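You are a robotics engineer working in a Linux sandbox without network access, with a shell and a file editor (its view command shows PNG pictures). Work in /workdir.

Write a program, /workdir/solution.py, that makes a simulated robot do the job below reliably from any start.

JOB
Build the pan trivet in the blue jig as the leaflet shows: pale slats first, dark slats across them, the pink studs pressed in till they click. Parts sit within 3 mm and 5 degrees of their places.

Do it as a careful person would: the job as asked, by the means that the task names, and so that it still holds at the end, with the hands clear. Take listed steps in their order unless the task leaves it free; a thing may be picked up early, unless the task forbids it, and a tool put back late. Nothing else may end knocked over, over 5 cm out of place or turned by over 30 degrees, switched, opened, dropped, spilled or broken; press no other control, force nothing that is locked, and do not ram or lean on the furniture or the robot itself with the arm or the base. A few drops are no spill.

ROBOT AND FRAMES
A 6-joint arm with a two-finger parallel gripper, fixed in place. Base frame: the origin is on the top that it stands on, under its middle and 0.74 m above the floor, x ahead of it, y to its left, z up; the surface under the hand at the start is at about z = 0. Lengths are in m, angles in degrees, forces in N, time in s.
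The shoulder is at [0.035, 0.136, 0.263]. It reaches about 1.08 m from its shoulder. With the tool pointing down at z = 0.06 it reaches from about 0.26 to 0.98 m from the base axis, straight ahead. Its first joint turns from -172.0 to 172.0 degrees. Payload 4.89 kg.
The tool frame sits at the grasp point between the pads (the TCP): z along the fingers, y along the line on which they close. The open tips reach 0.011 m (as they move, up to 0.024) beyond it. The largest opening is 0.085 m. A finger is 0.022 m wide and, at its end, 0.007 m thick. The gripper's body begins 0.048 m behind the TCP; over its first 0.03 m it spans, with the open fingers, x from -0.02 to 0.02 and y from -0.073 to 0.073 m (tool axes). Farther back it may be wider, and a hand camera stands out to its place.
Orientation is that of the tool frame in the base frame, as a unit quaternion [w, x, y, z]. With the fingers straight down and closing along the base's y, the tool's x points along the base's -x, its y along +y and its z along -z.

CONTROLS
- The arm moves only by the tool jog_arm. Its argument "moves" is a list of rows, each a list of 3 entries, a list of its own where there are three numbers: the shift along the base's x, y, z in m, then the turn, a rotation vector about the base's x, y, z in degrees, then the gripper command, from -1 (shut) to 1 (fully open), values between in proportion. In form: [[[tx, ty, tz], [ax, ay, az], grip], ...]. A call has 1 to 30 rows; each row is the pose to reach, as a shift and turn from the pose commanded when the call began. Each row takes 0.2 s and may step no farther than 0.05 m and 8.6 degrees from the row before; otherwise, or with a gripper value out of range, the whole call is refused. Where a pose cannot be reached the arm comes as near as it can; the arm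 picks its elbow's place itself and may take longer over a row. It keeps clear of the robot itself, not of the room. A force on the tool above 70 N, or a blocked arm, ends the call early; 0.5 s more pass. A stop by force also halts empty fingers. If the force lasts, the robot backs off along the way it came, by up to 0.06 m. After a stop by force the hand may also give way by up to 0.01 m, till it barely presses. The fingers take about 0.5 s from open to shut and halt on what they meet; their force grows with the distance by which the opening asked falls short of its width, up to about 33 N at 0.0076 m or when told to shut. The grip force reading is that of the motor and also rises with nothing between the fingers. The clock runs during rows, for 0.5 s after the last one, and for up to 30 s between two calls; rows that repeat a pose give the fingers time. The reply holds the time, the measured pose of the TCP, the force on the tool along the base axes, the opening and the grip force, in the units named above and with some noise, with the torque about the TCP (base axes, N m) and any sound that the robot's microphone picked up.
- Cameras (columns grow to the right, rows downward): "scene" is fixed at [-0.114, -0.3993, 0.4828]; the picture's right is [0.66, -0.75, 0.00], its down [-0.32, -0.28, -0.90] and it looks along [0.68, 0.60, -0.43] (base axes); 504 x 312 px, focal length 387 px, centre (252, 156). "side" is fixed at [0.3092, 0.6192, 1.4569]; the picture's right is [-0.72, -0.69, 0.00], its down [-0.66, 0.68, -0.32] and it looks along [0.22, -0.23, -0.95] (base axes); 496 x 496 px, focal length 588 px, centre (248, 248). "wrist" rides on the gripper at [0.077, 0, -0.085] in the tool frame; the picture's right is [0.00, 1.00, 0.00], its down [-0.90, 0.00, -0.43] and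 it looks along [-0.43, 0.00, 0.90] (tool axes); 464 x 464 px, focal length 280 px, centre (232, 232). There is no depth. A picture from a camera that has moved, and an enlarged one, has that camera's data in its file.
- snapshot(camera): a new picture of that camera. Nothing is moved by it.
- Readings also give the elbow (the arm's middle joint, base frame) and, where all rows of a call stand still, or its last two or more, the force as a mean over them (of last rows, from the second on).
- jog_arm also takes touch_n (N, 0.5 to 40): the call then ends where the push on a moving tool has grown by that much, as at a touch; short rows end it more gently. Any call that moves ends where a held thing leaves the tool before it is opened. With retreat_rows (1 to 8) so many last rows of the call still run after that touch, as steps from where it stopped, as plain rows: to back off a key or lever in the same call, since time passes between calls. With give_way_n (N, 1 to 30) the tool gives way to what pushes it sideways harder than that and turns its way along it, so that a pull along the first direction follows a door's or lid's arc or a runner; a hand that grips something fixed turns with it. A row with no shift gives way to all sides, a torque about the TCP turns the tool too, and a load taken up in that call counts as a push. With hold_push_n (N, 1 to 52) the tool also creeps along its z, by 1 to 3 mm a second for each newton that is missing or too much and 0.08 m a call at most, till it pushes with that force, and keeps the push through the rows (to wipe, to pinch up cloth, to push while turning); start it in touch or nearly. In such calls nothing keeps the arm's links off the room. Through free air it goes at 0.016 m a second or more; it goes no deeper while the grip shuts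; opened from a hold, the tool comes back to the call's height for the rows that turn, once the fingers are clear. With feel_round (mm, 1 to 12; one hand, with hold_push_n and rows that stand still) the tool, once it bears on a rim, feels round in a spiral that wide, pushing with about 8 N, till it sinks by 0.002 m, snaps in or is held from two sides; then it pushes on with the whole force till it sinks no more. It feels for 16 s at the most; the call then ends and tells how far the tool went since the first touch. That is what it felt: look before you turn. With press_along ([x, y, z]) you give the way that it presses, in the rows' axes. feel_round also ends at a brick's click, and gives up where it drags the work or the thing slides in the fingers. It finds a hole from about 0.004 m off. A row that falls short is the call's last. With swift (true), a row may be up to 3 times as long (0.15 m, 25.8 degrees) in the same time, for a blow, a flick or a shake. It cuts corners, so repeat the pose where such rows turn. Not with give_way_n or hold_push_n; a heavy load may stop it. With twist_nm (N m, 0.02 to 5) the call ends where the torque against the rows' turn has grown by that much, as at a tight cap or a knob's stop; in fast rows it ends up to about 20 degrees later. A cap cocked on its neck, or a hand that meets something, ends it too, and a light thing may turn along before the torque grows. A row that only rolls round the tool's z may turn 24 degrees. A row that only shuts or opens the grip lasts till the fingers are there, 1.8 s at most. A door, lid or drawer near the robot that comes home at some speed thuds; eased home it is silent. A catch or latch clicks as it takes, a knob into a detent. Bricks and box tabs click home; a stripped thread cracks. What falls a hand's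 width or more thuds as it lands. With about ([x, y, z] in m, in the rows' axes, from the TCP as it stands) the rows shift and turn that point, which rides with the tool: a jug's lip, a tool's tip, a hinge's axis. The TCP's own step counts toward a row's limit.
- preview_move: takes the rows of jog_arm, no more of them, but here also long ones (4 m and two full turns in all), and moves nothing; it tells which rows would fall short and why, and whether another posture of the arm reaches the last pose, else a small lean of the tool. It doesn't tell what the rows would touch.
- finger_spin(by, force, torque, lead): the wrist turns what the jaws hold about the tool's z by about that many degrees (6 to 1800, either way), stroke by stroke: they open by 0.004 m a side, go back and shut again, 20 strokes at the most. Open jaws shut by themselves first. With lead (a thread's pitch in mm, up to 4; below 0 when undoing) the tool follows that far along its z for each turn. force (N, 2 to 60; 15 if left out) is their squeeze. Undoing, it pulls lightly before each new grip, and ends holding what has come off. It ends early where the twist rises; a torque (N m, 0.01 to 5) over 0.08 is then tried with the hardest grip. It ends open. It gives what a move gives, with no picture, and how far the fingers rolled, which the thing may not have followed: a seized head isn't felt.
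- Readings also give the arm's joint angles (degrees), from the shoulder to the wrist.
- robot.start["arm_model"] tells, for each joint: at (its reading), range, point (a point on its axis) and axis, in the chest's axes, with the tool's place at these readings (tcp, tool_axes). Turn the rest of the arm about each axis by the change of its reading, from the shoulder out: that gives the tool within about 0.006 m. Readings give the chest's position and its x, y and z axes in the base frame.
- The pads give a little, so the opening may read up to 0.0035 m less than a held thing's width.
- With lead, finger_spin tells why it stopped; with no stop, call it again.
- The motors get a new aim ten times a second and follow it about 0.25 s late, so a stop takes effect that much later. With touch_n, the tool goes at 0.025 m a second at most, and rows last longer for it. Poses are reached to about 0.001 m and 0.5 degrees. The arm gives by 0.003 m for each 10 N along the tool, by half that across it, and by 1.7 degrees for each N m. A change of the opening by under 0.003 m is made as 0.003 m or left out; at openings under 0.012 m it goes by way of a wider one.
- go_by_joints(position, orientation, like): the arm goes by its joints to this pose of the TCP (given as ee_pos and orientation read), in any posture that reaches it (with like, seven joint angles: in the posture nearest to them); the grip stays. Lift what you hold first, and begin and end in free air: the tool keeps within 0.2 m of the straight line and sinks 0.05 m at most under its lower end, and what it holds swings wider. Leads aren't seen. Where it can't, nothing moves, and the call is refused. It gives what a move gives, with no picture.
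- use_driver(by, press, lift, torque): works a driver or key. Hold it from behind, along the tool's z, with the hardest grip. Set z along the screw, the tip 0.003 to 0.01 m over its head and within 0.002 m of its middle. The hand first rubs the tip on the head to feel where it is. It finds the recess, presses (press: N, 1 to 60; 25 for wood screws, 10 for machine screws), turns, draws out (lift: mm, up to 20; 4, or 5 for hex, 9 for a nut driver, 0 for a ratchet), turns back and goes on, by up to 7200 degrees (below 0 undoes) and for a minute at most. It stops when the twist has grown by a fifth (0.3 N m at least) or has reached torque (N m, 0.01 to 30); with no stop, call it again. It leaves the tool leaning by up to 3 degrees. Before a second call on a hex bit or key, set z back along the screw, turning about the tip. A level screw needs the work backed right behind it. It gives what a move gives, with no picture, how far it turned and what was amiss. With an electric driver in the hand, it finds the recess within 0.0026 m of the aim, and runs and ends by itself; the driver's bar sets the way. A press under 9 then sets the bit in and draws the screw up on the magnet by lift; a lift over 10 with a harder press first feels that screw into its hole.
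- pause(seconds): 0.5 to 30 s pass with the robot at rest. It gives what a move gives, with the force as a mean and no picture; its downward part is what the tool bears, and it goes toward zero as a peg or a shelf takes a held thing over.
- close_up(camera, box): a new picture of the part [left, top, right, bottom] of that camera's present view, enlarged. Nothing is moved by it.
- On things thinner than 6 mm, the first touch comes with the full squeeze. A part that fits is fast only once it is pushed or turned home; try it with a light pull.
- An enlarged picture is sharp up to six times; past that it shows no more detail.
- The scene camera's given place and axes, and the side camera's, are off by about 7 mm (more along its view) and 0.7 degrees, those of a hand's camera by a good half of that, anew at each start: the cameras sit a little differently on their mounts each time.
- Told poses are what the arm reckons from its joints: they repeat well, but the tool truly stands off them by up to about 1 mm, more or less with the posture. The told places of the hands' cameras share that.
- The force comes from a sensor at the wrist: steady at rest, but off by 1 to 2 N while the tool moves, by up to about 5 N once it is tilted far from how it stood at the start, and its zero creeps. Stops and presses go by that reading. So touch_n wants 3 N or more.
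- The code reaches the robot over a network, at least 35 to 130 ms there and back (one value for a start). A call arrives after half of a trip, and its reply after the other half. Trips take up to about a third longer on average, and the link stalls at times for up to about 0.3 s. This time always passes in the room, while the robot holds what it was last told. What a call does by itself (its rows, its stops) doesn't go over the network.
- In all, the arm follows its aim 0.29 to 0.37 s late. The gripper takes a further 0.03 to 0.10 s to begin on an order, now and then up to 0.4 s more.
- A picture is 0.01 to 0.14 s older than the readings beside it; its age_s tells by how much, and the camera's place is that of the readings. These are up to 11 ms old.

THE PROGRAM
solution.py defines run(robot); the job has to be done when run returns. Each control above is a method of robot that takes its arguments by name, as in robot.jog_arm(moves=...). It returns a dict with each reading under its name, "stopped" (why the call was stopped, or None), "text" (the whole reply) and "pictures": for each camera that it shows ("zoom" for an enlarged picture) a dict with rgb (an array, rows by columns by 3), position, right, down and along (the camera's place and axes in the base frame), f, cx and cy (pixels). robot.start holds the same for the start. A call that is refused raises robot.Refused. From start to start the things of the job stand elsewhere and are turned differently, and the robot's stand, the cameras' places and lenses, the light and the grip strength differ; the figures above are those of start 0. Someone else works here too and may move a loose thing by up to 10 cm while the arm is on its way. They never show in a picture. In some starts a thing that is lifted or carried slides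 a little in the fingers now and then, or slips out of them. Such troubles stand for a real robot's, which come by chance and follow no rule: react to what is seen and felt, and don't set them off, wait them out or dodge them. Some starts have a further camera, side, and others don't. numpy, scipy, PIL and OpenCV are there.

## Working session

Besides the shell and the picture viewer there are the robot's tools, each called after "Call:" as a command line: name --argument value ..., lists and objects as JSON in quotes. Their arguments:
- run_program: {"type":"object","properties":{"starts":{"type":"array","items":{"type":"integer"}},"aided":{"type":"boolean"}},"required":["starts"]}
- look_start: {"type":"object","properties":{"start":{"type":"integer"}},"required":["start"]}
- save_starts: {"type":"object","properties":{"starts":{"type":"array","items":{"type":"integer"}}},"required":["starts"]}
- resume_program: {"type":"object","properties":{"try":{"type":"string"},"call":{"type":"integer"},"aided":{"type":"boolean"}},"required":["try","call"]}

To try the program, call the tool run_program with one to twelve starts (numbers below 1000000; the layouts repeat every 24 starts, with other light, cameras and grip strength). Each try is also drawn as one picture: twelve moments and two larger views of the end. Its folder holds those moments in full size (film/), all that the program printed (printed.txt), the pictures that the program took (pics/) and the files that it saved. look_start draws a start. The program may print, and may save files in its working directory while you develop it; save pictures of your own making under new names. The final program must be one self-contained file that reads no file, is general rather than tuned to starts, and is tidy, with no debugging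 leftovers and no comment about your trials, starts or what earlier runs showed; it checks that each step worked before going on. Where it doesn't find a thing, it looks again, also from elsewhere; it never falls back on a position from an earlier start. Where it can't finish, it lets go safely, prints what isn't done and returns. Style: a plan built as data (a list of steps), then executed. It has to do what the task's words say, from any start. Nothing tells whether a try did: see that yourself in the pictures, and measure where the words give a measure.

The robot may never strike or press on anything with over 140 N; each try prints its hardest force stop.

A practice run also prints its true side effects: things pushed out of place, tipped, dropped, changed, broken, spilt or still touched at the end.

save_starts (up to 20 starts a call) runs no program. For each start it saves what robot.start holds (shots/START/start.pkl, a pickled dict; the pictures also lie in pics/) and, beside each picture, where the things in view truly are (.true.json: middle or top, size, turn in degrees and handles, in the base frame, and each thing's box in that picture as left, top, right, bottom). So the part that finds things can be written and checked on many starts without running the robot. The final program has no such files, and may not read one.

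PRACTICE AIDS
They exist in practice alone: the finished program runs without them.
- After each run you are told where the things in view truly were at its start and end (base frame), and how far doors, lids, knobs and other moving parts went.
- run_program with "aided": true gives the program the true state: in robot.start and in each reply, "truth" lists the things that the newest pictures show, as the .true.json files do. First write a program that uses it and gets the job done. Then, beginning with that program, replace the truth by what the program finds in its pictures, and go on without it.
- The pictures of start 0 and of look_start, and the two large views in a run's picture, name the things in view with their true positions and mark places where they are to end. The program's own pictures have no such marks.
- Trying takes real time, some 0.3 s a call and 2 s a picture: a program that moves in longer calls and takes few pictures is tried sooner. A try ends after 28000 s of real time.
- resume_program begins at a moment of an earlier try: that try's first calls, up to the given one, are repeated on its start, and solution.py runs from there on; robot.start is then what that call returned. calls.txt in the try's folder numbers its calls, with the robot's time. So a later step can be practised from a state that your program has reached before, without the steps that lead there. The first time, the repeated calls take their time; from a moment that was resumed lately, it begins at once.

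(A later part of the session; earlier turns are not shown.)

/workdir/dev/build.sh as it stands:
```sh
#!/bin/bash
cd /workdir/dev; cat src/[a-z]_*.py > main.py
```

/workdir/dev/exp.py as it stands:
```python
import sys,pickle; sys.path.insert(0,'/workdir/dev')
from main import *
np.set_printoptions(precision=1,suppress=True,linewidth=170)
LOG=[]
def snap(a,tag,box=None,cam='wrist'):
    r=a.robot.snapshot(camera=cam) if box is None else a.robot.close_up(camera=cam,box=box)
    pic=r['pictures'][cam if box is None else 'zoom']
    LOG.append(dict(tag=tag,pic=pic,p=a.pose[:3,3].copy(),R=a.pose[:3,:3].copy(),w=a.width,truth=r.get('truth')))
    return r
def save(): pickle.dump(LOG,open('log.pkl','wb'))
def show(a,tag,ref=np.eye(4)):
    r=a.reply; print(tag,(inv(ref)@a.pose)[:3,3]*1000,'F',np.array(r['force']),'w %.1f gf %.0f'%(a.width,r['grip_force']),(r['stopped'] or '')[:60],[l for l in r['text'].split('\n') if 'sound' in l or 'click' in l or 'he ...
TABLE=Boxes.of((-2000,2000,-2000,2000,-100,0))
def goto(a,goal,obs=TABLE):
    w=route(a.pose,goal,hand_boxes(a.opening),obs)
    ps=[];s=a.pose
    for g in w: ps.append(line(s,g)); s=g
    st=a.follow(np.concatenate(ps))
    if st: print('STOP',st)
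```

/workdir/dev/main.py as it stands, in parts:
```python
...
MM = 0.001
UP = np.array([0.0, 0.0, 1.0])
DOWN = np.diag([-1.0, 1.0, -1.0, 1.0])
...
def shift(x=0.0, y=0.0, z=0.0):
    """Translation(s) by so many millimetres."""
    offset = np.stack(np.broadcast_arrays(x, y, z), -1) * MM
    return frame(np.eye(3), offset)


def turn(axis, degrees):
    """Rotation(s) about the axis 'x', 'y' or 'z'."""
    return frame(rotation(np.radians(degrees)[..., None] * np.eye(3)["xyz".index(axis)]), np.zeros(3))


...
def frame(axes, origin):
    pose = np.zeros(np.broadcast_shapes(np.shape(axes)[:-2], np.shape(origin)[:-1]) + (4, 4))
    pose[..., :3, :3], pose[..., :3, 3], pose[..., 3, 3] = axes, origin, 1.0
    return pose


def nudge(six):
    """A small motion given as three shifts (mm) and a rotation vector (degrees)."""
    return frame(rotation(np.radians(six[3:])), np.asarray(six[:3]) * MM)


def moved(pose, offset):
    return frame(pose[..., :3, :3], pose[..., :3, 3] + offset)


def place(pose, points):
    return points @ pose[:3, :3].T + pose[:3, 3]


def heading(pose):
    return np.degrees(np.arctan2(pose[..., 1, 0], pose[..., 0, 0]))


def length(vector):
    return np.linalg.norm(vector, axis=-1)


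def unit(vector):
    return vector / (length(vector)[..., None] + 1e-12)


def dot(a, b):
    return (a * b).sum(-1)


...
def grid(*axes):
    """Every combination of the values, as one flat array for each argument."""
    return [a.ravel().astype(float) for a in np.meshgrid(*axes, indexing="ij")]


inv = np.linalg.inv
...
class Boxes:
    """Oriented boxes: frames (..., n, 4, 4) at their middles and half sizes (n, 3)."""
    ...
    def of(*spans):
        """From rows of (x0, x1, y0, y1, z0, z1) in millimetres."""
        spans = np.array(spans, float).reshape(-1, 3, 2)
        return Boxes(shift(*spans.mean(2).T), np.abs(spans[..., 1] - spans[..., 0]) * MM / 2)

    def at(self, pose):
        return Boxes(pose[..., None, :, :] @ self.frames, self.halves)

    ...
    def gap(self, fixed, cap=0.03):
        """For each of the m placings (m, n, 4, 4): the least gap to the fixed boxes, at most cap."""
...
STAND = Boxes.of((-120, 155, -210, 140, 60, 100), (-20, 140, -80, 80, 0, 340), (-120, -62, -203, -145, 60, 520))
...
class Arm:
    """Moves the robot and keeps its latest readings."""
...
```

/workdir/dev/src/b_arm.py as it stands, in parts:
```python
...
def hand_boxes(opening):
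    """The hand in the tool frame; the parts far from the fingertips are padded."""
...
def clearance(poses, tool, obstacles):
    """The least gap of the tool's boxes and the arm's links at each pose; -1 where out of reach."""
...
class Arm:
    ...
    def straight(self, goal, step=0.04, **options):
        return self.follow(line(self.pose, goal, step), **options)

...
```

```bash
cd /workdir/dev/src
cat > c_parts.py <<'E'


# ---------------------------------------------------------------- the parts (millimetres)

PLATE, RACK = (240, 210, 12), (148, 25, 12)
PLATE_ROUNDING = 1.75
LONG, SHORT, SLAT_WIDTH, SLAT_HEIGHT = 210, 130, 16, 22
PITCH, NOTCH = 40, 16.5
TRIVET_TOP = PLATE[2] + SLAT_HEIGHT
HEAD_RADIUS, HEAD_HEIGHT, PIN_RADIUS, PIN_LENGTH = 7.5, 10, 3.5, 8
SHEET_WIDTH, SHEET_HEIGHT, SHEET_LEAN = 420, 297, 27


@dataclass(eq=False)
class Part:
    """A slat's frame is at its middle, x along it, z up as it lies in the trivet. A stud's is under
    the middle of its head, z from the pin to the head."""
    colour: str
    size: int
    pose: np.ndarray = field(repr=False)

    @property
    def is_stud(self):
        return self.colour == "pink"

    def body(self):
        if self.is_stud:
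            r, p = HEAD_RADIUS, PIN_RADIUS
            return Boxes.of((-r, r, -r, r, 0, HEAD_HEIGHT), (-p, p, -p, p, -PIN_LENGTH, 0))
        return block((self.size, SLAT_WIDTH, SLAT_HEIGHT), -SLAT_HEIGHT / 2)

    def boxes(self):
        return self.body().at(self.pose)


def block(size, bottom=0):
    x, y, z = size
    return Boxes.of((-x / 2, x / 2, -y / 2, y / 2, bottom, bottom + z))


def notches(size):
    count = (size - SLAT_WIDTH) // 2 // PITCH
    return PITCH * np.arange(-count, count + 1)


def slat_edges(part):
    """Points on a slat's edges: (points, the edges' directions, the normals of the two faces)."""
    x, y, z = part.size / 2, SLAT_WIDTH / 2, SLAT_HEIGHT / 2
    teeth = [(n + dx * (NOTCH / 2 + bevel), height) for n in notches(part.size)
             for dx, bevel, height in ((-1, 0.7, z), (-1, 0, 0), (1, 0, 0), (1, 0.7, z))]
    outline = np.array([(x, -z), (-x, -z), (-x, z), *teeth, (x, z)])
    if part.colour == "dark":
        outline = -outline
    corners = np.insert(outline, 1, 0, axis=1)
    runs = np.roll(corners, -1, 0) - corners
    across = np.array([0.0, 1.0, 0.0])
    normals = unit(np.cross(runs, across))
    rows = []
    for corner, run, normal, before in zip(corners, runs, normals, np.roll(normals, 1, 0)):
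        rows += [(corner + across * t, across, normal, before) for t in np.linspace(2 - y, y - 2, 7)]
        for t, side in itertools.product(np.arange(2, length(run) - 1.5, 3), (-1, 1)):
            rows.append((corner + unit(run) * t + side * y * across, unit(run), normal, side * across))
    points, directions, one, other = np.array(rows).swapaxes(0, 1)
    return points * MM, directions, one, other


def stud_outlines():
    """Points on the rims of the stud's head and of its pin; each of the two is convex."""
    a = np.linspace(0, 2 * np.pi, 48, endpoint=False)
    rims = (((HEAD_RADIUS, 0), (HEAD_RADIUS, HEAD_HEIGHT - 1.2), (HEAD_RADIUS - 1.2, HEAD_HEIGHT)),
            ((PIN_RADIUS, 0), (PIN_RADIUS, 1 - PIN_LENGTH), (PIN_RADIUS - 1, -PIN_LENGTH)))
    return np.array([np.concatenate([np.c_[r * np.cos(a), r * np.sin(a), 0 * a + z] for r, z in body])
                     for body in rims]) * MM


def leaflet_boxes(foot):
    """The leaning sheet and the stand behind it, from the frame at the middle of its lower edge."""
    sheet = Boxes.of((-SHEET_WIDTH / 2, SHEET_WIDTH / 2, 0, 70, 0, SHEET_HEIGHT)).at(turn("x", -SHEET_LEAN))
    return (sheet + Boxes.of((-SHEET_WIDTH / 2, SHEET_WIDTH / 2, 135, 200, 0, 265))).at(foot)
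E
cat > d_vision.py <<'E'


# ---------------------------------------------------------------- seeing

CAMERA = shift(77, 0, -85) @ turn("y", -25.5) @ turn("z", 90)


@dataclass
class Eye:
    """What is known of the wrist camera: its place on the tool, and the table's tint in it."""
    mount: np.ndarray = field(default_factory=CAMERA.copy)
    tint: np.ndarray = field(default_factory=lambda: np.zeros(2))


class View:
    """A picture of the wrist camera with the tool pose that it was taken from."""

    def __init__(self, eye, picture, position, opening):
        self.eye, self.opening = eye, opening
        u, _, v = np.linalg.svd(np.array([picture["right"], picture["down"], picture["along"]]).T)
        self.tool = frame(u @ v @ CAMERA[:3, :3].T, position)
        self.focal = picture["f"]
        self.centre = np.array([picture["cx"], picture["cy"]]) - 0.5
        self.image = cv2.GaussianBlur(picture["rgb"].astype(np.float32), (0, 0), 0.6)
        self.size = np.array(self.image.shape[1::-1])
        self.chroma = -np.diff(np.log(cv2.GaussianBlur(self.image, (0, 0), 0.7) + 6), axis=2)
        self.clear = 1 - self.covered(hand_boxes(opening).at(self.tool) + STAND)

    @property
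    def camera(self):
        return self.tool @ self.eye.mount

    def project(self, points, camera=None):
        camera = self.camera if camera is None else camera
        local = (points - camera[:3, 3]) @ camera[:3, :3]
        return local[..., :2] / np.maximum(local[..., 2:], MM) * self.focal + self.centre

    def on_plane(self, pixels, height):
        rays = np.insert((pixels - self.centre) / self.focal, 2, 1, axis=-1) @ self.camera[:3, :3].T
        return self.camera[:3, 3] + rays * (height - self.camera[2, 3]) / rays[..., 2:]

    def covered(self, boxes):
        """The mask of the pixels that these boxes cover."""
        mask = np.zeros(self.size[::-1], np.float32)
        t = np.linspace(0, 1, 12)[:, None, None, None]
        for corners in boxes.corners():
            points = (corners[:, None] * t + corners * (1 - t)).reshape(-1, 3)
            points = points[(points - self.camera[:3, 3]) @ self.camera[:3, 2] > 0.02]
            if len(points):
                cv2.fillConvexPoly(mask, cv2.convexHull(np.round(self.project(points)).astype(np.int32)), 1)
        return mask

    def mask(self, colour):
        red, yellow = np.moveaxis(self.chroma - self.eye.tint, 2, 0)
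        pink = (red > 0.4) & (yellow < -0.3) & (self.image[..., 0] > 45)
        wood = (red > 0.11) & (yellow > -0.2) & ~pink & (self.image[..., 0] > 22)
        pale = yellow > 1.5 * red
        return {"pink": pink, "wood": wood, "pale": wood & pale, "dark": wood & ~pale,
                "blue": (red < -0.14) & (red + yellow < -0.35) & (self.image[..., 2] > 30),
                "paper": (np.abs(red) < 0.1) & (yellow < -0.07) & (self.image[..., 1] > 70),
                }[colour].astype(np.float32)


def sample(image, pixels):
    """The image's values at these places; 0 outside it."""
    pixels = np.clip(pixels, -9, 9999).astype(np.float32)
    flat = pixels.reshape(-1, pixels.shape[-2], 2)
    return cv2.remap(image, flat, None, cv2.INTER_LINEAR).reshape(pixels.shape[:-1] + image.shape[2:])


def table_tint(views):
    """The commonest tint of the brighter pixels."""
    return np.median(np.concatenate([v.chroma[(v.clear > 0) & (v.image[..., 1] > np.median(v.image[..., 1]))]
                                     for v in views]), axis=0)


@dataclass
class Chart:
    """A map of a level plane, reaching so many millimetres to either side of the origin's frame."""
    origin: np.ndarray
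    reach: tuple
    cell: float
    height: float

    def draw(self, views, colour):
        """For each cell, whether all the views that see it show the colour there; and whether any sees it."""
        x, y = np.meshgrid(*[np.arange(-r, r + 1, self.cell) for r in self.reach])
        points = place(self.origin, np.stack([x, y, 0 * x + self.height], -1) * MM)
        votes = []
        for view in views:
            pixels = view.project(points)
            votes.append(np.where(sample(view.clear, pixels) > 0.99, sample(view.mask(colour), pixels), 2))
        least = np.min(votes, axis=0).astype(np.float32)
        return least * (least < 2), least < 2

    def pose(self, column, row, degrees=0.0):
        return self.origin @ shift(column * self.cell - self.reach[0], row * self.cell - self.reach[1]) @ turn("z", degrees)

    def rectangles(self, values, sizes, least):
        """Rectangles of these sizes that stand out in the map, as (size, pose, score), best first."""
        found = []
        for size in sizes:
            half_x, half_y = size[0] / 2, size[1] / 2
            span = int((np.hypot(half_x, half_y) + 16) / self.cell)
            x, y = np.mgrid[-span:span + 1, -span:span + 1][::-1] * self.cell
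            angles, scores = np.arange(0, 180, 2.5), []
            for a in np.radians(angles):
                u, v = np.abs(x * np.cos(a) + y * np.sin(a)) - half_x, np.abs(y * np.cos(a) - x * np.sin(a)) - half_y
                inside, ends, sides = (u < 0) & (v < 0), (u > 3) & (u < 12) & (v < 0), (u < 0) & (v > 3) & (v < 10)
                kernel = inside / inside.sum() - 0.5 * ends / ends.sum() - 0.5 * sides / sides.sum()
                scores.append(cv2.filter2D(values, -1, kernel.astype(np.float32), borderType=cv2.BORDER_CONSTANT))
            best, which = np.max(scores, axis=0), np.argmax(scores, axis=0)
            for row, column in np.argwhere((best > least) & (best == cv2.dilate(best, np.ones((5, 5))))):
                found.append((size, self.pose(column, row, angles[which[row, column]]), best[row, column]))
        chosen = []
        for size, pose, score in sorted(found, key=lambda item: -item[2]):
            if all(block(size).at(pose[None]).gap(block(s).at(p)) > -6 * MM for s, p, _ in chosen):
                chosen.append((size, pose, score))
        return chosen


def find_edges(view, points, directions, outward, reach, inside, channels=np.eye(3)):
    """Looks across each predicted edge point for the border of the mask `inside`.

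    Returns the pixels found, the edges' normals in the picture, which points could be looked at,
    and which of them showed an edge."""
    pixels = view.project(points)
    along = unit(view.project(points + directions * MM) - pixels)
    normals = along[:, ::-1] * [1, -1]
    normals *= np.sign(dot(normals, view.project(points + outward * MM) - pixels))[:, None]
    steps = np.arange(-reach - 2.5, reach + 2.6, 0.5)
    strip = pixels[:, None] + normals[:, None] * steps[:, None]
    profile = sum(sample(view.image, strip + k * along[:, None]) for k in (-1, 0, 1)) @ channels / 3
    slope = length(profile[:, 6:-4] - profile[:, 4:-6])
    belongs, clear = sample(inside, strip), sample(view.clear, strip) > 0.99
    border = (belongs[:, :-10] - belongs[:, 10:]) * clear[:, :-10] * clear[:, 10:]
    peak = (slope[:, 1:-1] >= slope[:, :-2]) & (slope[:, 1:-1] >= slope[:, 2:])
    merit = peak * (border[:, 1:-1] > 0.4) * slope[:, 1:-1] / (1 + (steps[6:-6] / reach) ** 2)
    best, rows = merit.argmax(1) + 1, np.arange(len(points))
    a, b, c = (slope[rows, best + k] for k in (-1, 0, 1))
    offsets = steps[best + 5] + 0.25 * (a - c) / np.minimum(a - 2 * b + c, -1e-6)
    middle = len(steps) // 2
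    return pixels + normals * offsets[:, None], normals, clear[:, middle - 5:middle + 6].all(1), merit.max(1) > 3


def plate_rim(jig, camera):
    """Points on the plate's far upper edges as the camera sees them: (points, directions, outward)."""
    eye = place(inv(jig), camera[:3, 3])
    rows = []
    for axis, side in itertools.product((0, 1), (-1, 1)):
        outward, along = side * np.eye(3)[axis], np.eye(3)[1 - axis]
        if eye @ outward < PLATE[axis] / 2 * MM:
            rows += [((outward + t * along) * (np.array(PLATE) / 2 - PLATE_ROUNDING) + (PLATE[2] - PLATE_ROUNDING) * UP,
                      along, outward) for t in np.linspace(-0.95, 0.95, 50)]
    axes, along, outward = np.array(rows).swapaxes(0, 1)
    normals = unit(np.cross(axes * MM - eye, along))
    normals *= np.sign(dot(normals, outward))[:, None]
    return place(jig, axes * MM + normals * PLATE_ROUNDING * MM), along @ jig[:3, :3].T, normals @ jig[:3, :3].T


def calibrate(eye, views, jig):
    """Fits the jig's pose and the camera's mount to the plate's edges; returns the pose and the misfit (px)."""
    spread = np.array([6, 6, 6, 0.7, 0.7, 0.7, 50, 50, 0.3, 0.01, 0.01, 20])
    guess, x = jig, np.zeros(12)
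    for reach in (24, 14, 7, 3, 2):
        matches = []
        for view in views:
            points, directions, outward = plate_rim(jig, view.camera)
            pixels, normals, _, found = find_edges(view, points, directions, outward, reach, view.mask("blue"),
                                                   np.array([[-1.0], [0.0], [1.0]]))
            matches.append((view, place(inv(jig), points[found]), pixels[found], normals[found]))

        def misfit(x):
            mount, pose = CAMERA @ nudge(x[:6]), guess @ nudge(x[6:])
            return np.concatenate([dot(view.project(place(pose, points), view.tool @ mount) - pixels, normals)
                                   for view, points, pixels, normals in matches])

        x = solve(misfit, x, spread, reach / 6, 3.0)
        eye.mount, jig = CAMERA @ nudge(x[:6]), guess @ nudge(x[6:])
    errors = np.abs(misfit(x))
    return jig, np.median(errors) if len(errors) > 50 * len(views) else np.inf


def solve(misfit, start, spread, tolerance, noise=1.0):
    """Robust least squares in pixels; each unknown is expected within `spread` of zero."""
    def residuals(x):
        errors = misfit(x)
        return np.r_[np.sign(errors) * tolerance * np.sqrt(np.log1p((errors / tolerance) ** 2)), noise * x / spread]
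    return least_squares(residuals, start, x_scale=np.minimum(spread, 1.0), xtol=1e-4, ftol=1e-4, max_nfev=40).x


def find_leaflet(views, jig):
    """The frame at the middle of the sheet's lower edge, from where the paper ends; None if it isn't seen."""
    half = SHEET_WIDTH / 2
    lean = turn("x", -SHEET_LEAN)

    def strips(margin):
        x, z = np.linspace(8 - half, half - 8, 20), np.linspace(15, 90, 5)
        low = np.c_[x, 0 * x, 0 * x + 8] if margin < 0 else np.c_[x, 0 * x - 8, 0 * x]
        sides = np.array([(s * (half + margin), 0, h) for s in (-1, 1) for h in z])
        return np.concatenate([place(lean, low * MM) if margin < 0 else low * MM, place(lean, sides * MM)])

    points = np.concatenate([strips(-8), strips(12)])
    weights = np.repeat([1.0, -1.0], len(points) // 2) * 2 / len(points)
    masks = [view.mask("paper") * view.clear for view in views]
    foot, score = jig @ shift(0, 220), 0
    for x, y, spin in (grid(np.arange(-300, 301, 12), np.arange(-100, 101, 8), np.arange(-12, 13, 3)),
                       grid(np.arange(-12, 13, 3), np.arange(-8, 9, 2), np.arange(-2, 3))):
        feet = foot @ shift(x, y) @ turn("z", spin)
        world = np.einsum("nij,kj->nki", feet[:, :3, :3], points) + feet[:, None, :3, 3]
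        pixels = [view.project(world) for view in views]
        seen = sum(sample(view.clear, p) for view, p in zip(views, pixels))
        scores = sum(sample(mask, p) for mask, p in zip(masks, pixels)) / np.maximum(seen, 1) @ weights
        score = scores.max()
        good = scores > score - 0.02
        foot = foot @ shift(x[good].mean(), y[good].mean()) @ turn("z", spin[good].mean())
    return foot if score > 0.45 else None
E
../build.sh; cd /workdir; cat > solution.py <<'E'
import sys; sys.path.insert(0,'/workdir/dev')
from exp import *
def run(robot):
    a=Arm(robot); eye=Eye()
    def view(tag):
        r=snap(a,tag); return View(eye,r['pictures']['wrist'],a.pose[:3,3],a.width)
    try:
        views=[View(eye,robot.start['pictures']['wrist'],a.pose[:3,3],a.width)]; eye.tint=table_tint(views)
        LOG.append(dict(tag='start',pic=robot.start['pictures']['wrist'],p=a.pose[:3,3].copy(),R=a.pose[:3,:3].copy(),w=a.width))
        az=np.degrees(np.arctan2(a.pose[1,3],a.pose[0,3])); ch=Chart(np.eye(4),(1000,1000),5,12)
        a.straight(moved(a.pose,(0.38-a.pose[2,3])*UP))
        for d in (0,30,-30,60):
            goto(a,turn('z',az+d)@shift(500,0,420)@turn('y',15.)@DOWN); views.append(view('find'))
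            f=ch.rectangles(ch.draw(views,'blue')[0],[PLATE],0.6)
            if f: break
        J=f[0][1]
        if J[:2,1]@J[:2,3]<0: J=J@turn('z',180.)
        print(d,J[:3,3]*1000,heading(J),f[0][2])
        obs=TABLE+Boxes.of((-1000,1000,420,600,0,1500),(-350,350,230,400,0,280),(-600,600,-300,300,0,30)).at(J)
        for X in (0,-200,-400,400,200):
            out=0 if (J@shift(X+100))[:2,3]@(J@shift(X+100))[:2,3]>(J@shift(X))[:2,3]@(J@shift(X))[:2,3] else 180
            for back,t in ((0,0),(60,-10),(120,-20),(200,-30)):
                G=J@shift(X,-20,360)@turn('z',float(out))@shift(-back)@turn('y',float(t))@DOWN
                if clearance(G[None],hand_boxes(85),obs)[0]>0.02: goto(a,G,obs); view('survey'); break
            else: print('no view',X)
        for x,y,z,h,t in ((0,-30,130,90,0),(0,0,130,0,0),(0,0,130,180,0),(0,-30,80,270,0),(70,-60,60,45,0),(-70,-60,60,135,0),(0,-40,110,90,25),(-40,-30,100,0,-25)):
            G=J@shift(x,y,z)@turn('z',float(h))@turn('y',float(t))@DOWN
            if clearance(G[None],hand_boxes(85),obs)[0]>0.02: goto(a,G,obs); view('cal')
            else: print('no cal',x,y,h)
    finally: save()
E
```

```text
(no output)
```

Call:
run_program --starts '[0,1,3,4,7,8,13,14,19,21,22,23]' --aided true

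```text
start 0: the program ran to its end; ended at 47 s after 27 calls; force stops 0; side effects: none; picture: runs/013_start0/film.png
truly, at the start (base frame, m): long pale slat middle [0.787, 0.313, 0.011], turned -51.0 degrees; short pale slat middle [0.819, 0.356, 0.011], turned -47.0 degrees; long pale slat middle [0.859, 0.379, 0.011], turned -49.0 degrees; long pale slat middle [0.843, 0.603, 0.011], turned 141.0 degrees; short pale slat middle [0.903, 0.441, 0.011], turned -24.0 degrees; short dark slat middle [0.525, 0.074, 0.011], turned -50.0 degrees; long dark slat middle [0.511, 0.019, 0.011], turned -48.0 degrees; long dark slat middle [0.489, -0.028, 0.011], turned -40.0 degrees; short dark slat middle [0.405, -0.024, 0.011], turned -54.0 degrees; long dark slat middle [0.363, -0.058, 0.011], turned -50.0 degrees; silicone stud middle [0.742, 0.58, 0.008], turned -143.0 degrees; silicone stud middle [0.631, 0.467, 0.008], turned -47.0 degrees; silicone stud middle [0.78, 0.256, 0.008], turned 166.0 degrees; silicone stud middle [0.576, 0.337, 0.008], turned 177.0 degrees; silicone stud middle [0.379, 0.082, 0.008], turned 103.0 degrees; silicone stud middle [0.356, -0.164, 0.008], turned -13.0 degrees
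truly, at the end (base frame, m): long pale slat middle [0.787, 0.313, 0.011], turned -51.0 degrees; short pale slat middle [0.819, 0.356, 0.011], turned -47.0 degrees; long pale slat middle [0.859, 0.379, 0.011], turned -49.0 degrees; long pale slat middle [0.843, 0.603, 0.011], turned 141.0 degrees; short pale slat middle [0.903, 0.441, 0.011], turned -24.0 degrees; short dark slat middle [0.525, 0.074, 0.011], turned -50.0 degrees; long dark slat middle [0.511, 0.019, 0.011], turned -48.0 degrees; long dark slat middle [0.489, -0.028, 0.011], turned -40.0 degrees; short dark slat middle [0.405, -0.024, 0.011], turned -54.0 degrees; long dark slat middle [0.363, -0.058, 0.011], turned -50.0 degrees; silicone stud middle [0.742, 0.58, 0.008], turned -143.0 degrees; silicone stud middle [0.631, 0.467, 0.008], turned -47.0 degrees; silicone stud middle [0.78, 0.256, 0.008], turned 166.0 degrees; silicone stud middle [0.576, 0.337, 0.008], turned 177.0 degrees; silicone stud middle [0.379, 0.082, 0.008], turned 103.0 degrees; silicone stud middle [0.356, -0.164, 0.008], turned -13.0 degrees
0 [625. 225.   0.] -135.0 0.96394277
no cal 70 -60 45
no cal -70 -60 135

start 1: the program ran to its end; ended at 42 s after 24 calls; force stops 0; side effects: none; picture: runs/013_start1/film.png
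truly, at the start (base frame, m): long pale slat middle [0.483, -0.053, 0.011], turned 57.0 degrees; short pale slat middle [0.402, -0.038, 0.011], turned 45.0 degrees; long pale slat middle [0.396, 0.007, 0.011], turned 45.0 degrees; long pale slat middle [0.382, 0.044, 0.011], turned 47.0 degrees; short pale slat middle [0.329, 0.132, 0.011], turned -62.0 degrees; short dark slat middle [0.664, -0.336, 0.011], turned 45.0 degrees; long dark slat middle [0.783, -0.313, 0.011], turned 37.0 degrees; long dark slat middle [0.832, -0.345, 0.011], turned 40.0 degrees; short dark slat middle [0.792, -0.445, 0.011], turned 45.0 degrees; long dark slat middle [0.838, -0.458, 0.011], turned 43.0 degrees; silicone stud middle [0.2, -0.086, 0.008], turned -18.0 degrees; silicone stud middle [0.327, -0.097, 0.008], turned -22.0 degrees; silicone stud middle [0.403, -0.314, 0.008], turned 126.0 degrees; silicone stud middle [0.668, -0.389, 0.008], turned -35.0 degrees; silicone stud middle [0.66, -0.503, 0.008], turned 76.0 degrees; silicone stud middle [0.918, -0.438, 0.008], turned 158.0 degrees
truly, at the end (base frame, m): long pale slat middle [0.483, -0.053, 0.011], turned 57.0 degrees; short pale slat middle [0.402, -0.038, 0.011], turned 45.0 degrees; long pale slat middle [0.396, 0.007, 0.011], turned 45.0 degrees; long pale slat middle [0.382, 0.044, 0.011], turned 47.0 degrees; short pale slat middle [0.329, 0.132, 0.011], turned -62.0 degrees; short dark slat middle [0.664, -0.336, 0.011], turned 45.0 degrees; long dark slat middle [0.783, -0.313, 0.011], turned 37.0 degrees; long dark slat middle [0.832, -0.345, 0.011], turned 40.0 degrees; short dark slat middle [0.792, -0.445, 0.011], turned 45.0 degrees; long dark slat middle [0.838, -0.458, 0.011], turned 43.0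 degrees; silicone stud middle [0.2, -0.086, 0.008], turned -18.0 degrees; silicone stud middle [0.327, -0.097, 0.008], turned -22.0 degrees; silicone stud middle [0.403, -0.314, 0.008], turned 126.0 degrees; silicone stud middle [0.668, -0.389, 0.008], turned -35.0 degrees; silicone stud middle [0.66, -0.503, 0.008], turned 76.0 degrees; silicone stud middle [0.918, -0.438, 0.008], turned 158.0 degrees
0 [ 560. -225.    0.] -45.00000000000002 0.9367368
no cal 0 0 180
no cal 70 -60 45
no cal -70 -60 135

start 3: the program ran to its end; ended at 41 s after 24 calls; force stops 0; side effects: none; picture: runs/013_start3/film.png
truly, at the start (base frame, m): long pale slat middle [0.453, -0.172, 0.011], turned 50.0 degrees; short pale slat middle [0.463, -0.082, 0.011], turned 33.0 degrees; long pale slat middle [0.444, -0.029, 0.011], turned 43.0 degrees; long pale slat middle [0.415, 0.011, 0.011], turned 47.0 degrees; short pale slat middle [0.323, 0.01, 0.011], turned 26.0 degrees; short dark slat middle [0.746, -0.369, 0.011], turned 44.0 degrees; long dark slat middle [0.781, -0.388, 0.011], turned 43.0 degrees; long dark slat middle [0.827, -0.421, 0.011], turned 43.0 degrees; short dark slat middle [0.843, -0.464, 0.011], turned 40.0 degrees; long dark slat middle [0.92, -0.537, 0.011], turned 88.0 degrees; silicone stud middle [0.308, -0.209, 0.008], turned -109.0 degrees; silicone stud middle [0.336, -0.145, 0.013], turned -45.0 degrees; silicone stud middle [0.564, -0.064, 0.008], turned -38.0 degrees; silicone stud middle [0.522, -0.459, 0.008], turned 179.0 degrees; silicone stud middle [0.704, -0.513, 0.013], turned -45.0 degrees; silicone stud middle [0.813, -0.621, 0.008], turned -56.0 degrees
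truly, at the end (base frame, m): long pale slat middle [0.453, -0.172, 0.011], turned 50.0 degrees; short pale slat middle [0.463, -0.082, 0.011], turned 33.0 degrees; long pale slat middle [0.444, -0.029, 0.011], turned 43.0 degrees; long pale slat middle [0.415, 0.011, 0.011], turned 47.0 degrees; short pale slat middle [0.323, 0.01, 0.011], turned 26.0 degrees; short dark slat middle [0.746, -0.369, 0.011], turned 44.0 degrees; long dark slat middle [0.781, -0.388, 0.011], turned 43.0 degrees; long dark slat middle [0.827, -0.421, 0.011], turned 43.0 degrees; short dark slat middle [0.843, -0.464, 0.011], turned 40.0 degrees; long dark slat middle [0.92, -0.537, 0.011], turned 88.0 degrees; silicone stud middle [0.308, -0.209, 0.008], turned -109.0 degrees; silicone stud middle [0.336, -0.145, 0.013], turned -45.0 degrees; silicone stud middle [0.564, -0.064, 0.008], turned -38.0 degrees; silicone stud middle [0.522, -0.459, 0.008], turned 179.0 degrees; silicone stud middle [0.704, -0.513, 0.013], turned -45.0 degrees; silicone stud middle [0.813, -0.621, 0.008], turned -56.0 degrees
0 [ 595. -255.    0.] -45.00000000000002 0.9739277
STOP stopped in row 6: the arm was blocked (upper arm on something outside); the commanded pose is now the measured one
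no cal 0 0 180
no cal 70 -60 45
no cal -70 -60 135

start 4: the program ran to its end; ended at 49 s after 26 calls; force stops 0; side effects: none; picture: runs/013_start4/film.png
truly, at the start (base frame, m): long pale slat middle [0.337, -0.226, 0.011], turned -9.0 degrees; short pale slat middle [0.295, -0.175, 0.011], turned 0.0 degrees; long pale slat middle [0.369, -0.132, 0.011], turned -6.0 degrees; long pale slat middle [0.384, 0.057, 0.011], turned -169.0 degrees; short pale slat middle [0.313, -0.017, 0.011], turned -4.0 degrees; short dark slat middle [0.372, -0.553, 0.011], turned 22.0 degrees; long dark slat middle [0.344, -0.636, 0.011], turned 5.0 degrees; long dark slat middle [0.356, -0.684, 0.011], turned 5.0 degrees; short dark slat middle [0.311, -0.746, 0.011], turned 16.0 degrees; long dark slat middle [0.245, -0.809, 0.011], turned 7.0 degrees; silicone stud middle [0.458, -0.056, 0.008], turned 43.0 degrees; silicone stud middle [0.446, -0.288, 0.008], turned 137.0 degrees; silicone stud middle [0.128, -0.543, 0.008], turned -119.0 degrees; silicone stud middle [0.185, -0.66, 0.013], turned -90.0 degrees; silicone stud middle [0.123, -0.731, 0.008], turned 73.0 degrees; leaflet middle [0.592, -0.421, 0.133], turned -95.0 degrees
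truly, at the end (base frame, m): long pale slat middle [0.337, -0.226, 0.011], turned -9.0 degrees; short pale slat middle [0.295, -0.175, 0.011], turned 0.0 degrees; long pale slat middle [0.369, -0.132, 0.011], turned -6.0 degrees; long pale slat middle [0.384, 0.057, 0.011], turned -169.0 degrees; short pale slat middle [0.313, -0.017, 0.011], turned -4.0 degrees; short dark slat middle [0.372, -0.553, 0.011], turned 22.0 degrees; long dark slat middle [0.344, -0.636, 0.011], turned 5.0 degrees; long dark slat middle [0.356, -0.684, 0.011], turned 5.0 degrees; short dark slat middle [0.311, -0.746, 0.011], turned 16.0 degrees; long dark slat middle [0.245, -0.809, 0.011], turned 7.0 degrees; silicone stud middle [0.458, -0.056, 0.008], turned 43.0 degrees; silicone stud middle [0.128, -0.543, 0.008], turned -119.0 degrees; silicone stud middle [0.185, -0.66, 0.013], turned -90.0 degrees; silicone stud middle [0.123, -0.731, 0.008], turned 73.0 degrees; leaflet middle [0.592, -0.421, 0.133], turned -95.0 degrees
0 [ 295. -390.    0.] -90.00000000000003 0.9147599
no cal 70 -60 45
no cal -70 -60 135
no cal -40 -30 0

start 7: the program ran to its end; ended at 54 s after 28 calls; force stops 0; side effects: none; picture: runs/013_start7/film.png
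truly, at the start (base frame, m): long pale slat middle [0.502, -0.028, 0.011], turned 45.0 degrees; short pale slat middle [0.524, 0.042, 0.011], turned 46.0 degrees; long pale slat middle [0.441, 0.054, 0.011], turned 50.0 degrees; long pale slat middle [0.396, 0.078, 0.011], turned 45.0 degrees; short pale slat middle [0.213, 0.058, 0.011], turned -145.0 degrees; short dark slat middle [0.75, -0.255, 0.011], turned 40.0 degrees; long dark slat middle [0.774, -0.321, 0.011], turned 39.0 degrees; long dark slat middle [0.817, -0.364, 0.011], turned 42.0 degrees; short dark slat middle [0.837, -0.399, 0.011], turned 43.0 degrees; long dark slat middle [0.865, -0.431, 0.011], turned 42.0 degrees; silicone stud middle [0.254, -0.135, 0.008], turned 155.0 degrees; silicone stud middle [0.336, -0.074, 0.013], turned -45.0 degrees; silicone stud middle [0.628, 0.018, 0.008], turned -80.0 degrees; silicone stud middle [0.515, -0.313, 0.008], turned 151.0 degrees; silicone stud middle [0.588, -0.464, 0.008], turned 148.0 degrees; silicone stud middle [1.029, -0.358, 0.008], turned 134.0 degrees
truly, at the end (base frame, m): long pale slat middle [0.502, -0.028, 0.011], turned 45.0 degrees; short pale slat middle [0.524, 0.042, 0.011], turned 46.0 degrees; long pale slat middle [0.441, 0.054, 0.011], turned 50.0 degrees; long pale slat middle [0.396, 0.078, 0.011], turned 45.0 degrees; short pale slat middle [0.213, 0.058, 0.011], turned -145.0 degrees; short dark slat middle [0.75, -0.255, 0.011], turned 40.0 degrees; long dark slat middle [0.774, -0.321, 0.011], turned 39.0 degrees; long dark slat middle [0.817, -0.364, 0.011], turned 42.0 degrees; short dark slat middle [0.837, -0.399, 0.011], turned 43.0 degrees; long dark slat middle [0.865, -0.431, 0.011], turned 42.0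 degrees; silicone stud middle [0.254, -0.135, 0.008], turned 155.0 degrees; silicone stud middle [0.336, -0.074, 0.013], turned -45.0 degrees; silicone stud middle [0.628, 0.018, 0.008], turned -80.0 degrees; silicone stud middle [0.515, -0.313, 0.008], turned 151.0 degrees; silicone stud middle [0.588, -0.464, 0.008], turned 148.0 degrees; silicone stud middle [1.029, -0.358, 0.008], turned 134.0 degrees
0 [ 585. -185.    0.] -45.00000000000002 0.93507564
no cal 70 -60 45
no cal -70 -60 135

start 8: the program ran to its end; ended at 53 s after 28 calls; force stops 0; side effects: none; picture: runs/013_start8/film.png
truly, at the start (base frame, m): long pale slat middle [0.45, -0.351, 0.011], turned -6.0 degrees; short pale slat middle [0.288, -0.291, 0.011], turned 6.0 degrees; long pale slat middle [0.326, -0.233, 0.011], turned 4.0 degrees; long pale slat middle [0.339, -0.176, 0.011], turned 11.0 degrees; short pale slat middle [0.397, -0.102, 0.011], turned 8.0 degrees; short dark slat middle [0.389, -0.654, 0.011], turned 37.0 degrees; long dark slat middle [0.319, -0.729, 0.011], turned -1.0 degrees; long dark slat middle [0.351, -0.778, 0.011], turned 3.0 degrees; short dark slat middle [0.366, -0.841, 0.011], turned 1.0 degrees; long dark slat middle [0.285, -0.906, 0.011], turned 13.0 degrees; silicone stud middle [0.0, -0.247, 0.008], turned 100.0 degrees; silicone stud middle [0.185, -0.24, 0.013], turned -90.0 degrees; silicone stud middle [0.288, -0.368, 0.008], turned -74.0 degrees; silicone stud middle [0.225, -0.634, 0.008], turned -21.0 degrees; silicone stud middle [0.185, -0.76, 0.013], turned -90.0 degrees; silicone stud middle [0.071, -0.865, 0.008], turned 41.0 degrees
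truly, at the end (base frame, m): long pale slat middle [0.45, -0.351, 0.011], turned -6.0 degrees; short pale slat middle [0.288, -0.291, 0.011], turned 6.0 degrees; long pale slat middle [0.326, -0.233, 0.011], turned 4.0 degrees; long pale slat middle [0.339, -0.176, 0.011], turned 11.0 degrees; short pale slat middle [0.397, -0.102, 0.011], turned 8.0 degrees; short dark slat middle [0.389, -0.654, 0.011], turned 37.0 degrees; long dark slat middle [0.319, -0.729, 0.011], turned -1.0 degrees; long dark slat middle [0.351, -0.778, 0.011], turned 3.0 degrees; short dark slat middle [0.366, -0.841, 0.011], turned 1.0 degrees; long dark slat middle [0.285, -0.906, 0.011], turned 13.0 degrees; silicone stud middle [0.0, -0.247, 0.008], turned 100.0 degrees; silicone stud middle [0.185, -0.24, 0.013], turned -90.0 degrees; silicone stud middle [0.288, -0.368, 0.008], turned -74.0 degrees; silicone stud middle [0.225, -0.634, 0.008], turned -21.0 degrees; silicone stud middle [0.185, -0.76, 0.013], turned -90.0 degrees; silicone stud middle [0.071, -0.865, 0.008], turned 41.0 degrees
0 [ 285. -505.    0.] -90.00000000000003 0.9620261
no cal 70 -60 45
no cal -70 -60 135

start 13: the program ran to its end; ended at 41 s after 24 calls; force stops 0; side effects: pressed on partition with the arm or base; picture: runs/013_start13/film.png
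truly, at the start (base frame, m): long pale slat middle [0.424, -0.201, 0.011], turned 42.0 degrees; short pale slat middle [0.48, -0.049, 0.011], turned 50.0 degrees; long pale slat middle [0.408, -0.051, 0.011], turned 45.0 degrees; long pale slat middle [0.418, 0.013, 0.011], turned 42.0 degrees; short pale slat middle [0.225, -0.054, 0.011], turned 25.0 degrees; short dark slat middle [0.73, -0.33, 0.011], turned 56.0 degrees; long dark slat middle [0.752, -0.395, 0.011], turned 41.0 degrees; long dark slat middle [0.791, -0.446, 0.011], turned 50.0 degrees; short dark slat middle [0.785, -0.515, 0.011], turned 49.0 degrees; long dark slat middle [0.818, -0.566, 0.011], turned 57.0 degrees; silicone stud middle [0.408, 0.095, 0.008], turned 54.0 degrees; silicone stud middle [0.3, -0.18, 0.013], turned -45.0 degrees; silicone stud middle [0.504, -0.403, 0.008], turned 113.0 degrees; silicone stud middle [0.599, -0.435, 0.008], turned 173.0 degrees; silicone stud middle [0.668, -0.548, 0.013], turned -45.0 degrees; silicone stud middle [0.892, -0.442, 0.008], turned 107.0 degrees
truly, at the end (base frame, m): long pale slat middle [0.424, -0.201, 0.011], turned 42.0 degrees; short pale slat middle [0.48, -0.049, 0.011], turned 50.0 degrees; long pale slat middle [0.408, -0.051, 0.011], turned 45.0 degrees; long pale slat middle [0.418, 0.013, 0.011], turned 42.0 degrees; short pale slat middle [0.225, -0.054, 0.011], turned 25.0 degrees; short dark slat middle [0.73, -0.33, 0.011], turned 56.0 degrees; long dark slat middle [0.752, -0.395, 0.011], turned 41.0 degrees; long dark slat middle [0.791, -0.446, 0.011], turned 50.0 degrees; short dark slat middle [0.785, -0.515, 0.011], turned 49.0 degrees; long dark slat middle [0.818, -0.566, 0.011], turned 57.0 degrees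; silicone stud middle [0.408, 0.095, 0.008], turned 54.0 degrees; silicone stud middle [0.3, -0.18, 0.013], turned -45.0 degrees; silicone stud middle [0.504, -0.403, 0.008], turned 113.0 degrees; silicone stud middle [0.599, -0.435, 0.008], turned 173.0 degrees; silicone stud middle [0.668, -0.548, 0.013], turned -45.0 degrees; silicone stud middle [0.892, -0.442, 0.008], turned 107.0 degrees
0 [ 555. -295.    0.] -45.00000000000002 0.9824457
STOP stopped in row 6: the arm was blocked (forearm on something outside); the commanded pose is now the measured one
no cal 0 0 180
no cal 70 -60 45
no cal -70 -60 135

start 14: the program ran to its end; ended at 52 s after 28 calls; force stops 0; side effects: none; picture: runs/013_start14/film.png
truly, at the start (base frame, m): long pale slat middle [0.322, -0.328, 0.011], turned -6.0 degrees; short pale slat middle [0.306, -0.256, 0.011], turned -1.0 degrees; long pale slat middle [0.418, -0.214, 0.011], turned -1.0 degrees; long pale slat middle [0.326, -0.178, 0.011], turned 0.0 degrees; short pale slat middle [0.227, -0.109, 0.011], turned -23.0 degrees; short dark slat middle [0.303, -0.657, 0.011], turned -1.0 degrees; long dark slat middle [0.35, -0.724, 0.011], turned 2.0 degrees; long dark slat middle [0.329, -0.769, 0.011], turned 5.0 degrees; short dark slat middle [0.31, -0.819, 0.011], turned -8.0 degrees; long dark slat middle [0.342, -0.877, 0.011], turned -8.0 degrees; silicone stud middle [0.185, -0.24, 0.013], turned -90.0 degrees; silicone stud middle [0.154, -0.619, 0.008], turned 74.0 degrees; silicone stud middle [0.13, -0.358, 0.008], turned 154.0 degrees; silicone stud middle [0.185, -0.76, 0.013], turned -90.0 degrees; silicone stud middle [0.347, -0.946, 0.008], turned 53.0 degrees; leaflet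 middle [0.584, -0.481, 0.133], turned -94.0 degrees
truly, at the end (base frame, m): long pale slat middle [0.322, -0.328, 0.011], turned -6.0 degrees; short pale slat middle [0.306, -0.256, 0.011], turned -1.0 degrees; long pale slat middle [0.418, -0.214, 0.011], turned -1.0 degrees; long pale slat middle [0.326, -0.178, 0.011], turned 0.0 degrees; short pale slat middle [0.227, -0.109, 0.011], turned -23.0 degrees; short dark slat middle [0.303, -0.657, 0.011], turned -1.0 degrees; long dark slat middle [0.35, -0.724, 0.011], turned 2.0 degrees; long dark slat middle [0.329, -0.769, 0.011], turned 5.0 degrees; short dark slat middle [0.31, -0.819, 0.011], turned -8.0 degrees; long dark slat middle [0.342, -0.877, 0.011], turned -8.0 degrees; silicone stud middle [0.185, -0.24, 0.013], turned -90.0 degrees; silicone stud middle [0.154, -0.619, 0.008], turned 74.0 degrees; silicone stud middle [0.13, -0.358, 0.008], turned 154.0 degrees; silicone stud middle [0.185, -0.76, 0.013], turned -90.0 degrees; silicone stud middle [0.347, -0.946, 0.008], turned 53.0 degrees; leaflet middle [0.584, -0.481, 0.133], turned -94.0 degrees
0 [ 290. -500.    0.] -90.00000000000003 0.98560095
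no cal 70 -60 45
no cal -70 -60 135

start 19: the program ran to its end; ended at 57 s after 30 calls; force stops 0; side effects: none; picture: runs/013_start19/film.png
truly, at the start (base frame, m): long pale slat middle [0.528, -0.077, 0.011], turned 46.0 degrees; short pale slat middle [0.469, -0.061, 0.011], turned 56.0 degrees; long pale slat middle [0.455, 0.012, 0.011], turned 43.0 degrees; long pale slat middle [0.484, 0.12, 0.011], turned 45.0 degrees; short pale slat middle [0.432, 0.145, 0.011], turned 34.0 degrees; short dark slat middle [0.769, -0.327, 0.011], turned -120.0 degrees; long dark slat middle [0.854, -0.333, 0.011], turned 47.0 degrees; long dark slat middle [0.856, -0.382, 0.011], turned 45.0 degrees; short dark slat middle [0.867, -0.445, 0.011], turned 48.0 degrees; long dark slat middle [0.88, -0.568, 0.011], turned 74.0 degrees; silicone stud middle [0.378, 0.19, 0.008], turned 22.0 degrees; silicone stud middle [0.582, 0.033, 0.008], turned -66.0 degrees; silicone stud middle [0.506, -0.301, 0.008], turned 115.0 degrees; silicone stud middle [0.477, -0.322, 0.008], turned -137.0 degrees; silicone stud middle [0.589, -0.461, 0.008], turned -46.0 degrees; silicone stud middle [0.938, -0.429, 0.008], turned -43.0 degrees
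truly, at the end (base frame, m): long pale slat middle [0.528, -0.077, 0.011], turned 46.0 degrees; short pale slat middle [0.469, -0.061, 0.011], turned 56.0 degrees; long pale slat middle [0.455, 0.012, 0.011], turned 43.0 degrees; long pale slat middle [0.484, 0.12, 0.011], turned 45.0 degrees; short pale slat middle [0.432, 0.145, 0.011], turned 34.0 degrees; short dark slat middle [0.769, -0.327, 0.011], turned -120.0 degrees; long dark slat middle [0.854, -0.333, 0.011], turned 47.0 degrees; long dark slat middle [0.856, -0.382, 0.011], turned 45.0 degrees; short dark slat middle [0.867, -0.445, 0.011], turned 48.0 degrees; long dark slat middle [0.88, -0.568, 0.011], turned 74.0 degrees; silicone stud middle [0.378, 0.19, 0.008], turned 22.0 degrees; silicone stud middle [0.582, 0.033, 0.008], turned -66.0 degrees; silicone stud middle [0.506, -0.301, 0.008], turned 115.0 degrees; silicone stud middle [0.477, -0.322, 0.008], turned -137.0 degrees; silicone stud middle [0.589, -0.461, 0.008], turned -46.0 degrees; silicone stud middle [0.938, -0.429, 0.008], turned -43.0 degrees
30 [ 620. -220.    0.] -45.00000000000002 0.6778732
no cal 70 -60 45
no cal -70 -60 135

start 21: the program ran to its end; ended at 54 s after 28 calls; force stops 0; side effects: none; picture: runs/013_start21/film.png
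truly, at the start (base frame, m): long pale slat middle [0.504, -0.125, 0.011], turned 51.0 degrees; short pale slat middle [0.548, -0.002, 0.011], turned 49.0 degrees; long pale slat middle [0.496, 0.04, 0.011], turned 46.0 degrees; long pale slat middle [0.421, 0.052, 0.011], turned 47.0 degrees; short pale slat middle [0.412, 0.126, 0.011], turned 45.0 degrees; short dark slat middle [0.691, -0.383, 0.011], turned 27.0 degrees; long dark slat middle [0.823, -0.333, 0.011], turned 49.0 degrees; long dark slat middle [0.867, -0.376, 0.011], turned 43.0 degrees; short dark slat middle [0.851, -0.451, 0.011], turned 41.0 degrees; long dark slat middle [0.963, -0.39, 0.011], turned 45.0 degrees; silicone stud middle [0.37, -0.109, 0.013], turned -45.0 degrees; silicone stud middle [0.417, -0.311, 0.008], turned 112.0 degrees; silicone stud middle [0.503, -0.428, 0.008], turned -157.0 degrees; silicone stud middle [0.737, -0.476, 0.013], turned -45.0 degrees; silicone stud middle [0.977, -0.482, 0.008], turned 67.0 degrees
truly, at the end (base frame, m): long pale slat middle [0.504, -0.125, 0.011], turned 51.0 degrees; short pale slat middle [0.548, -0.002, 0.011], turned 49.0 degrees; long pale slat middle [0.496, 0.04, 0.011], turned 46.0 degrees; long pale slat middle [0.421, 0.052, 0.011], turned 47.0 degrees; short pale slat middle [0.412, 0.126, 0.011], turned 45.0 degrees; short dark slat middle [0.691, -0.383, 0.011], turned 27.0 degrees; long dark slat middle [0.823, -0.333, 0.011], turned 49.0 degrees; long dark slat middle [0.867, -0.376, 0.011], turned 43.0 degrees; short dark slat middle [0.851, -0.451, 0.011], turned 41.0 degrees; long dark slat middle [0.963, -0.39, 0.011], turned 45.0 degrees; silicone stud middle [0.417, -0.311, 0.008], turned 112.0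 degrees; silicone stud middle [0.503, -0.428, 0.008], turned -157.0 degrees; silicone stud middle [0.737, -0.476, 0.013], turned -45.0 degrees; silicone stud middle [0.977, -0.482, 0.008], turned 67.0 degrees; leaflet middle [0.898, -0.079, 0.133], turned -45.0 degrees
0 [ 620. -220.    0.] -45.00000000000002 0.68501586
no cal 70 -60 45
no cal -70 -60 135

start 22: the program ran to its end; ended at 55 s after 28 calls; force stops 0; side effects: none; picture: runs/013_start22/film.png
truly, at the start (base frame, m): long pale slat middle [0.538, -0.003, 0.011], turned 41.0 degrees; short pale slat middle [0.439, -0.041, 0.011], turned 45.0 degrees; long pale slat middle [0.447, 0.06, 0.011], turned 43.0 degrees; long pale slat middle [0.395, 0.073, 0.011], turned 46.0 degrees; short pale slat middle [0.374, 0.17, 0.011], turned -130.0 degrees; short dark slat middle [0.702, -0.302, 0.011], turned 36.0 degrees; long dark slat middle [0.782, -0.315, 0.011], turned 47.0 degrees; long dark slat middle [0.832, -0.336, 0.011], turned 38.0 degrees; short dark slat middle [0.827, -0.41, 0.011], turned 45.0 degrees; long dark slat middle [0.917, -0.378, 0.011], turned 43.0 degrees; silicone stud middle [0.164, 0.099, 0.008], turned 91.0 degrees; silicone stud middle [0.505, 0.035, 0.008], turned 15.0 degrees; silicone stud middle [0.53, -0.349, 0.008], turned 177.0 degrees; silicone stud middle [0.637, -0.024, 0.008], turned 174.0 degrees; silicone stud middle [0.704, -0.442, 0.013], turned -45.0 degrees; silicone stud middle [0.92, -0.457, 0.008], turned -40.0 degrees
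truly, at the end (base frame, m): long pale slat middle [0.538, -0.003, 0.011], turned 41.0 degrees; short pale slat middle [0.439, -0.041, 0.011], turned 45.0 degrees; long pale slat middle [0.447, 0.06, 0.011], turned 43.0 degrees; long pale slat middle [0.395, 0.073, 0.011], turned 46.0 degrees; short pale slat middle [0.374, 0.17, 0.011], turned -130.0 degrees; short dark slat middle [0.702, -0.302, 0.011], turned 36.0 degrees; long dark slat middle [0.782, -0.315, 0.011], turned 47.0 degrees; long dark slat middle [0.832, -0.336, 0.011], turned 38.0 degrees; short dark slat middle [0.827, -0.41, 0.011], turned 45.0 degrees; long dark slat middle [0.917, -0.378, 0.011], turned 43.0 degrees; silicone stud middle [0.164, 0.099, 0.008], turned 91.0 degrees; silicone stud middle [0.505, 0.035, 0.008], turned 15.0 degrees; silicone stud middle [0.53, -0.349, 0.008], turned 177.0 degrees; silicone stud middle [0.637, -0.024, 0.008], turned 174.0 degrees; silicone stud middle [0.704, -0.442, 0.013], turned -45.0 degrees; silicone stud middle [0.92, -0.457, 0.008], turned -40.0 degrees
0 [ 585. -190.    0.] -45.00000000000002 0.91213804
no cal 70 -60 45
no cal -70 -60 135

start 23: the program ran to its end; ended at 40 s after 24 calls; force stops 0; side effects: none; picture: runs/013_start23/film.png
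truly, at the start (base frame, m): long pale slat middle [0.492, -0.115, 0.011], turned 53.0 degrees; short pale slat middle [0.413, -0.113, 0.011], turned 36.0 degrees; long pale slat middle [0.411, -0.05, 0.011], turned 47.0 degrees; long pale slat middle [0.397, 0.01, 0.011], turned 44.0 degrees; short pale slat middle [0.192, -0.102, 0.011], turned 16.0 degrees; short dark slat middle [0.66, -0.42, 0.011], turned 34.0 degrees; long dark slat middle [0.753, -0.419, 0.011], turned 40.0 degrees; long dark slat middle [0.785, -0.453, 0.011], turned 45.0 degrees; short dark slat middle [0.823, -0.489, 0.011], turned 43.0 degrees; long dark slat middle [0.815, -0.615, 0.011], turned 44.0 degrees; silicone stud middle [0.383, 0.094, 0.008], turned 154.0 degrees; silicone stud middle [0.301, -0.18, 0.013], turned -45.0 degrees; silicone stud middle [0.598, -0.103, 0.008], turned -110.0 degrees; silicone stud middle [0.429, -0.519, 0.008], turned -146.0 degrees; silicone stud middle [0.668, -0.548, 0.013], turned -45.0 degrees; silicone stud middle [0.808, -0.562, 0.008], turned -6.0 degrees
truly, at the end (base frame, m): long pale slat middle [0.492, -0.115, 0.011], turned 53.0 degrees; short pale slat middle [0.413, -0.113, 0.011], turned 36.0 degrees; long pale slat middle [0.411, -0.05, 0.011], turned 47.0 degrees; long pale slat middle [0.397, 0.01, 0.011], turned 44.0 degrees; short pale slat middle [0.192, -0.102, 0.011], turned 16.0 degrees; short dark slat middle [0.66, -0.42, 0.011], turned 34.0 degrees; long dark slat middle [0.753, -0.419, 0.011], turned 40.0 degrees; long dark slat middle [0.785, -0.453, 0.011], turned 45.0 degrees; short dark slat middle [0.823, -0.489, 0.011], turned 43.0 degrees; long dark slat middle [0.815, -0.615, 0.011], turned 44.0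 degrees; silicone stud middle [0.383, 0.094, 0.008], turned 154.0 degrees; silicone stud middle [0.301, -0.18, 0.013], turned -45.0 degrees; silicone stud middle [0.598, -0.103, 0.008], turned -110.0 degrees; silicone stud middle [0.429, -0.519, 0.008], turned -146.0 degrees; silicone stud middle [0.668, -0.548, 0.013], turned -45.0 degrees; silicone stud middle [0.808, -0.562, 0.008], turned -6.0 degrees
0 [ 555. -300.    0.] -45.00000000000002 0.9614394
STOP stopped in row 7: the arm was blocked (forearm on something outside); the commanded pose is now the measured one
no cal 0 0 180
no cal 70 -60 45
no cal -70 -60 135
```

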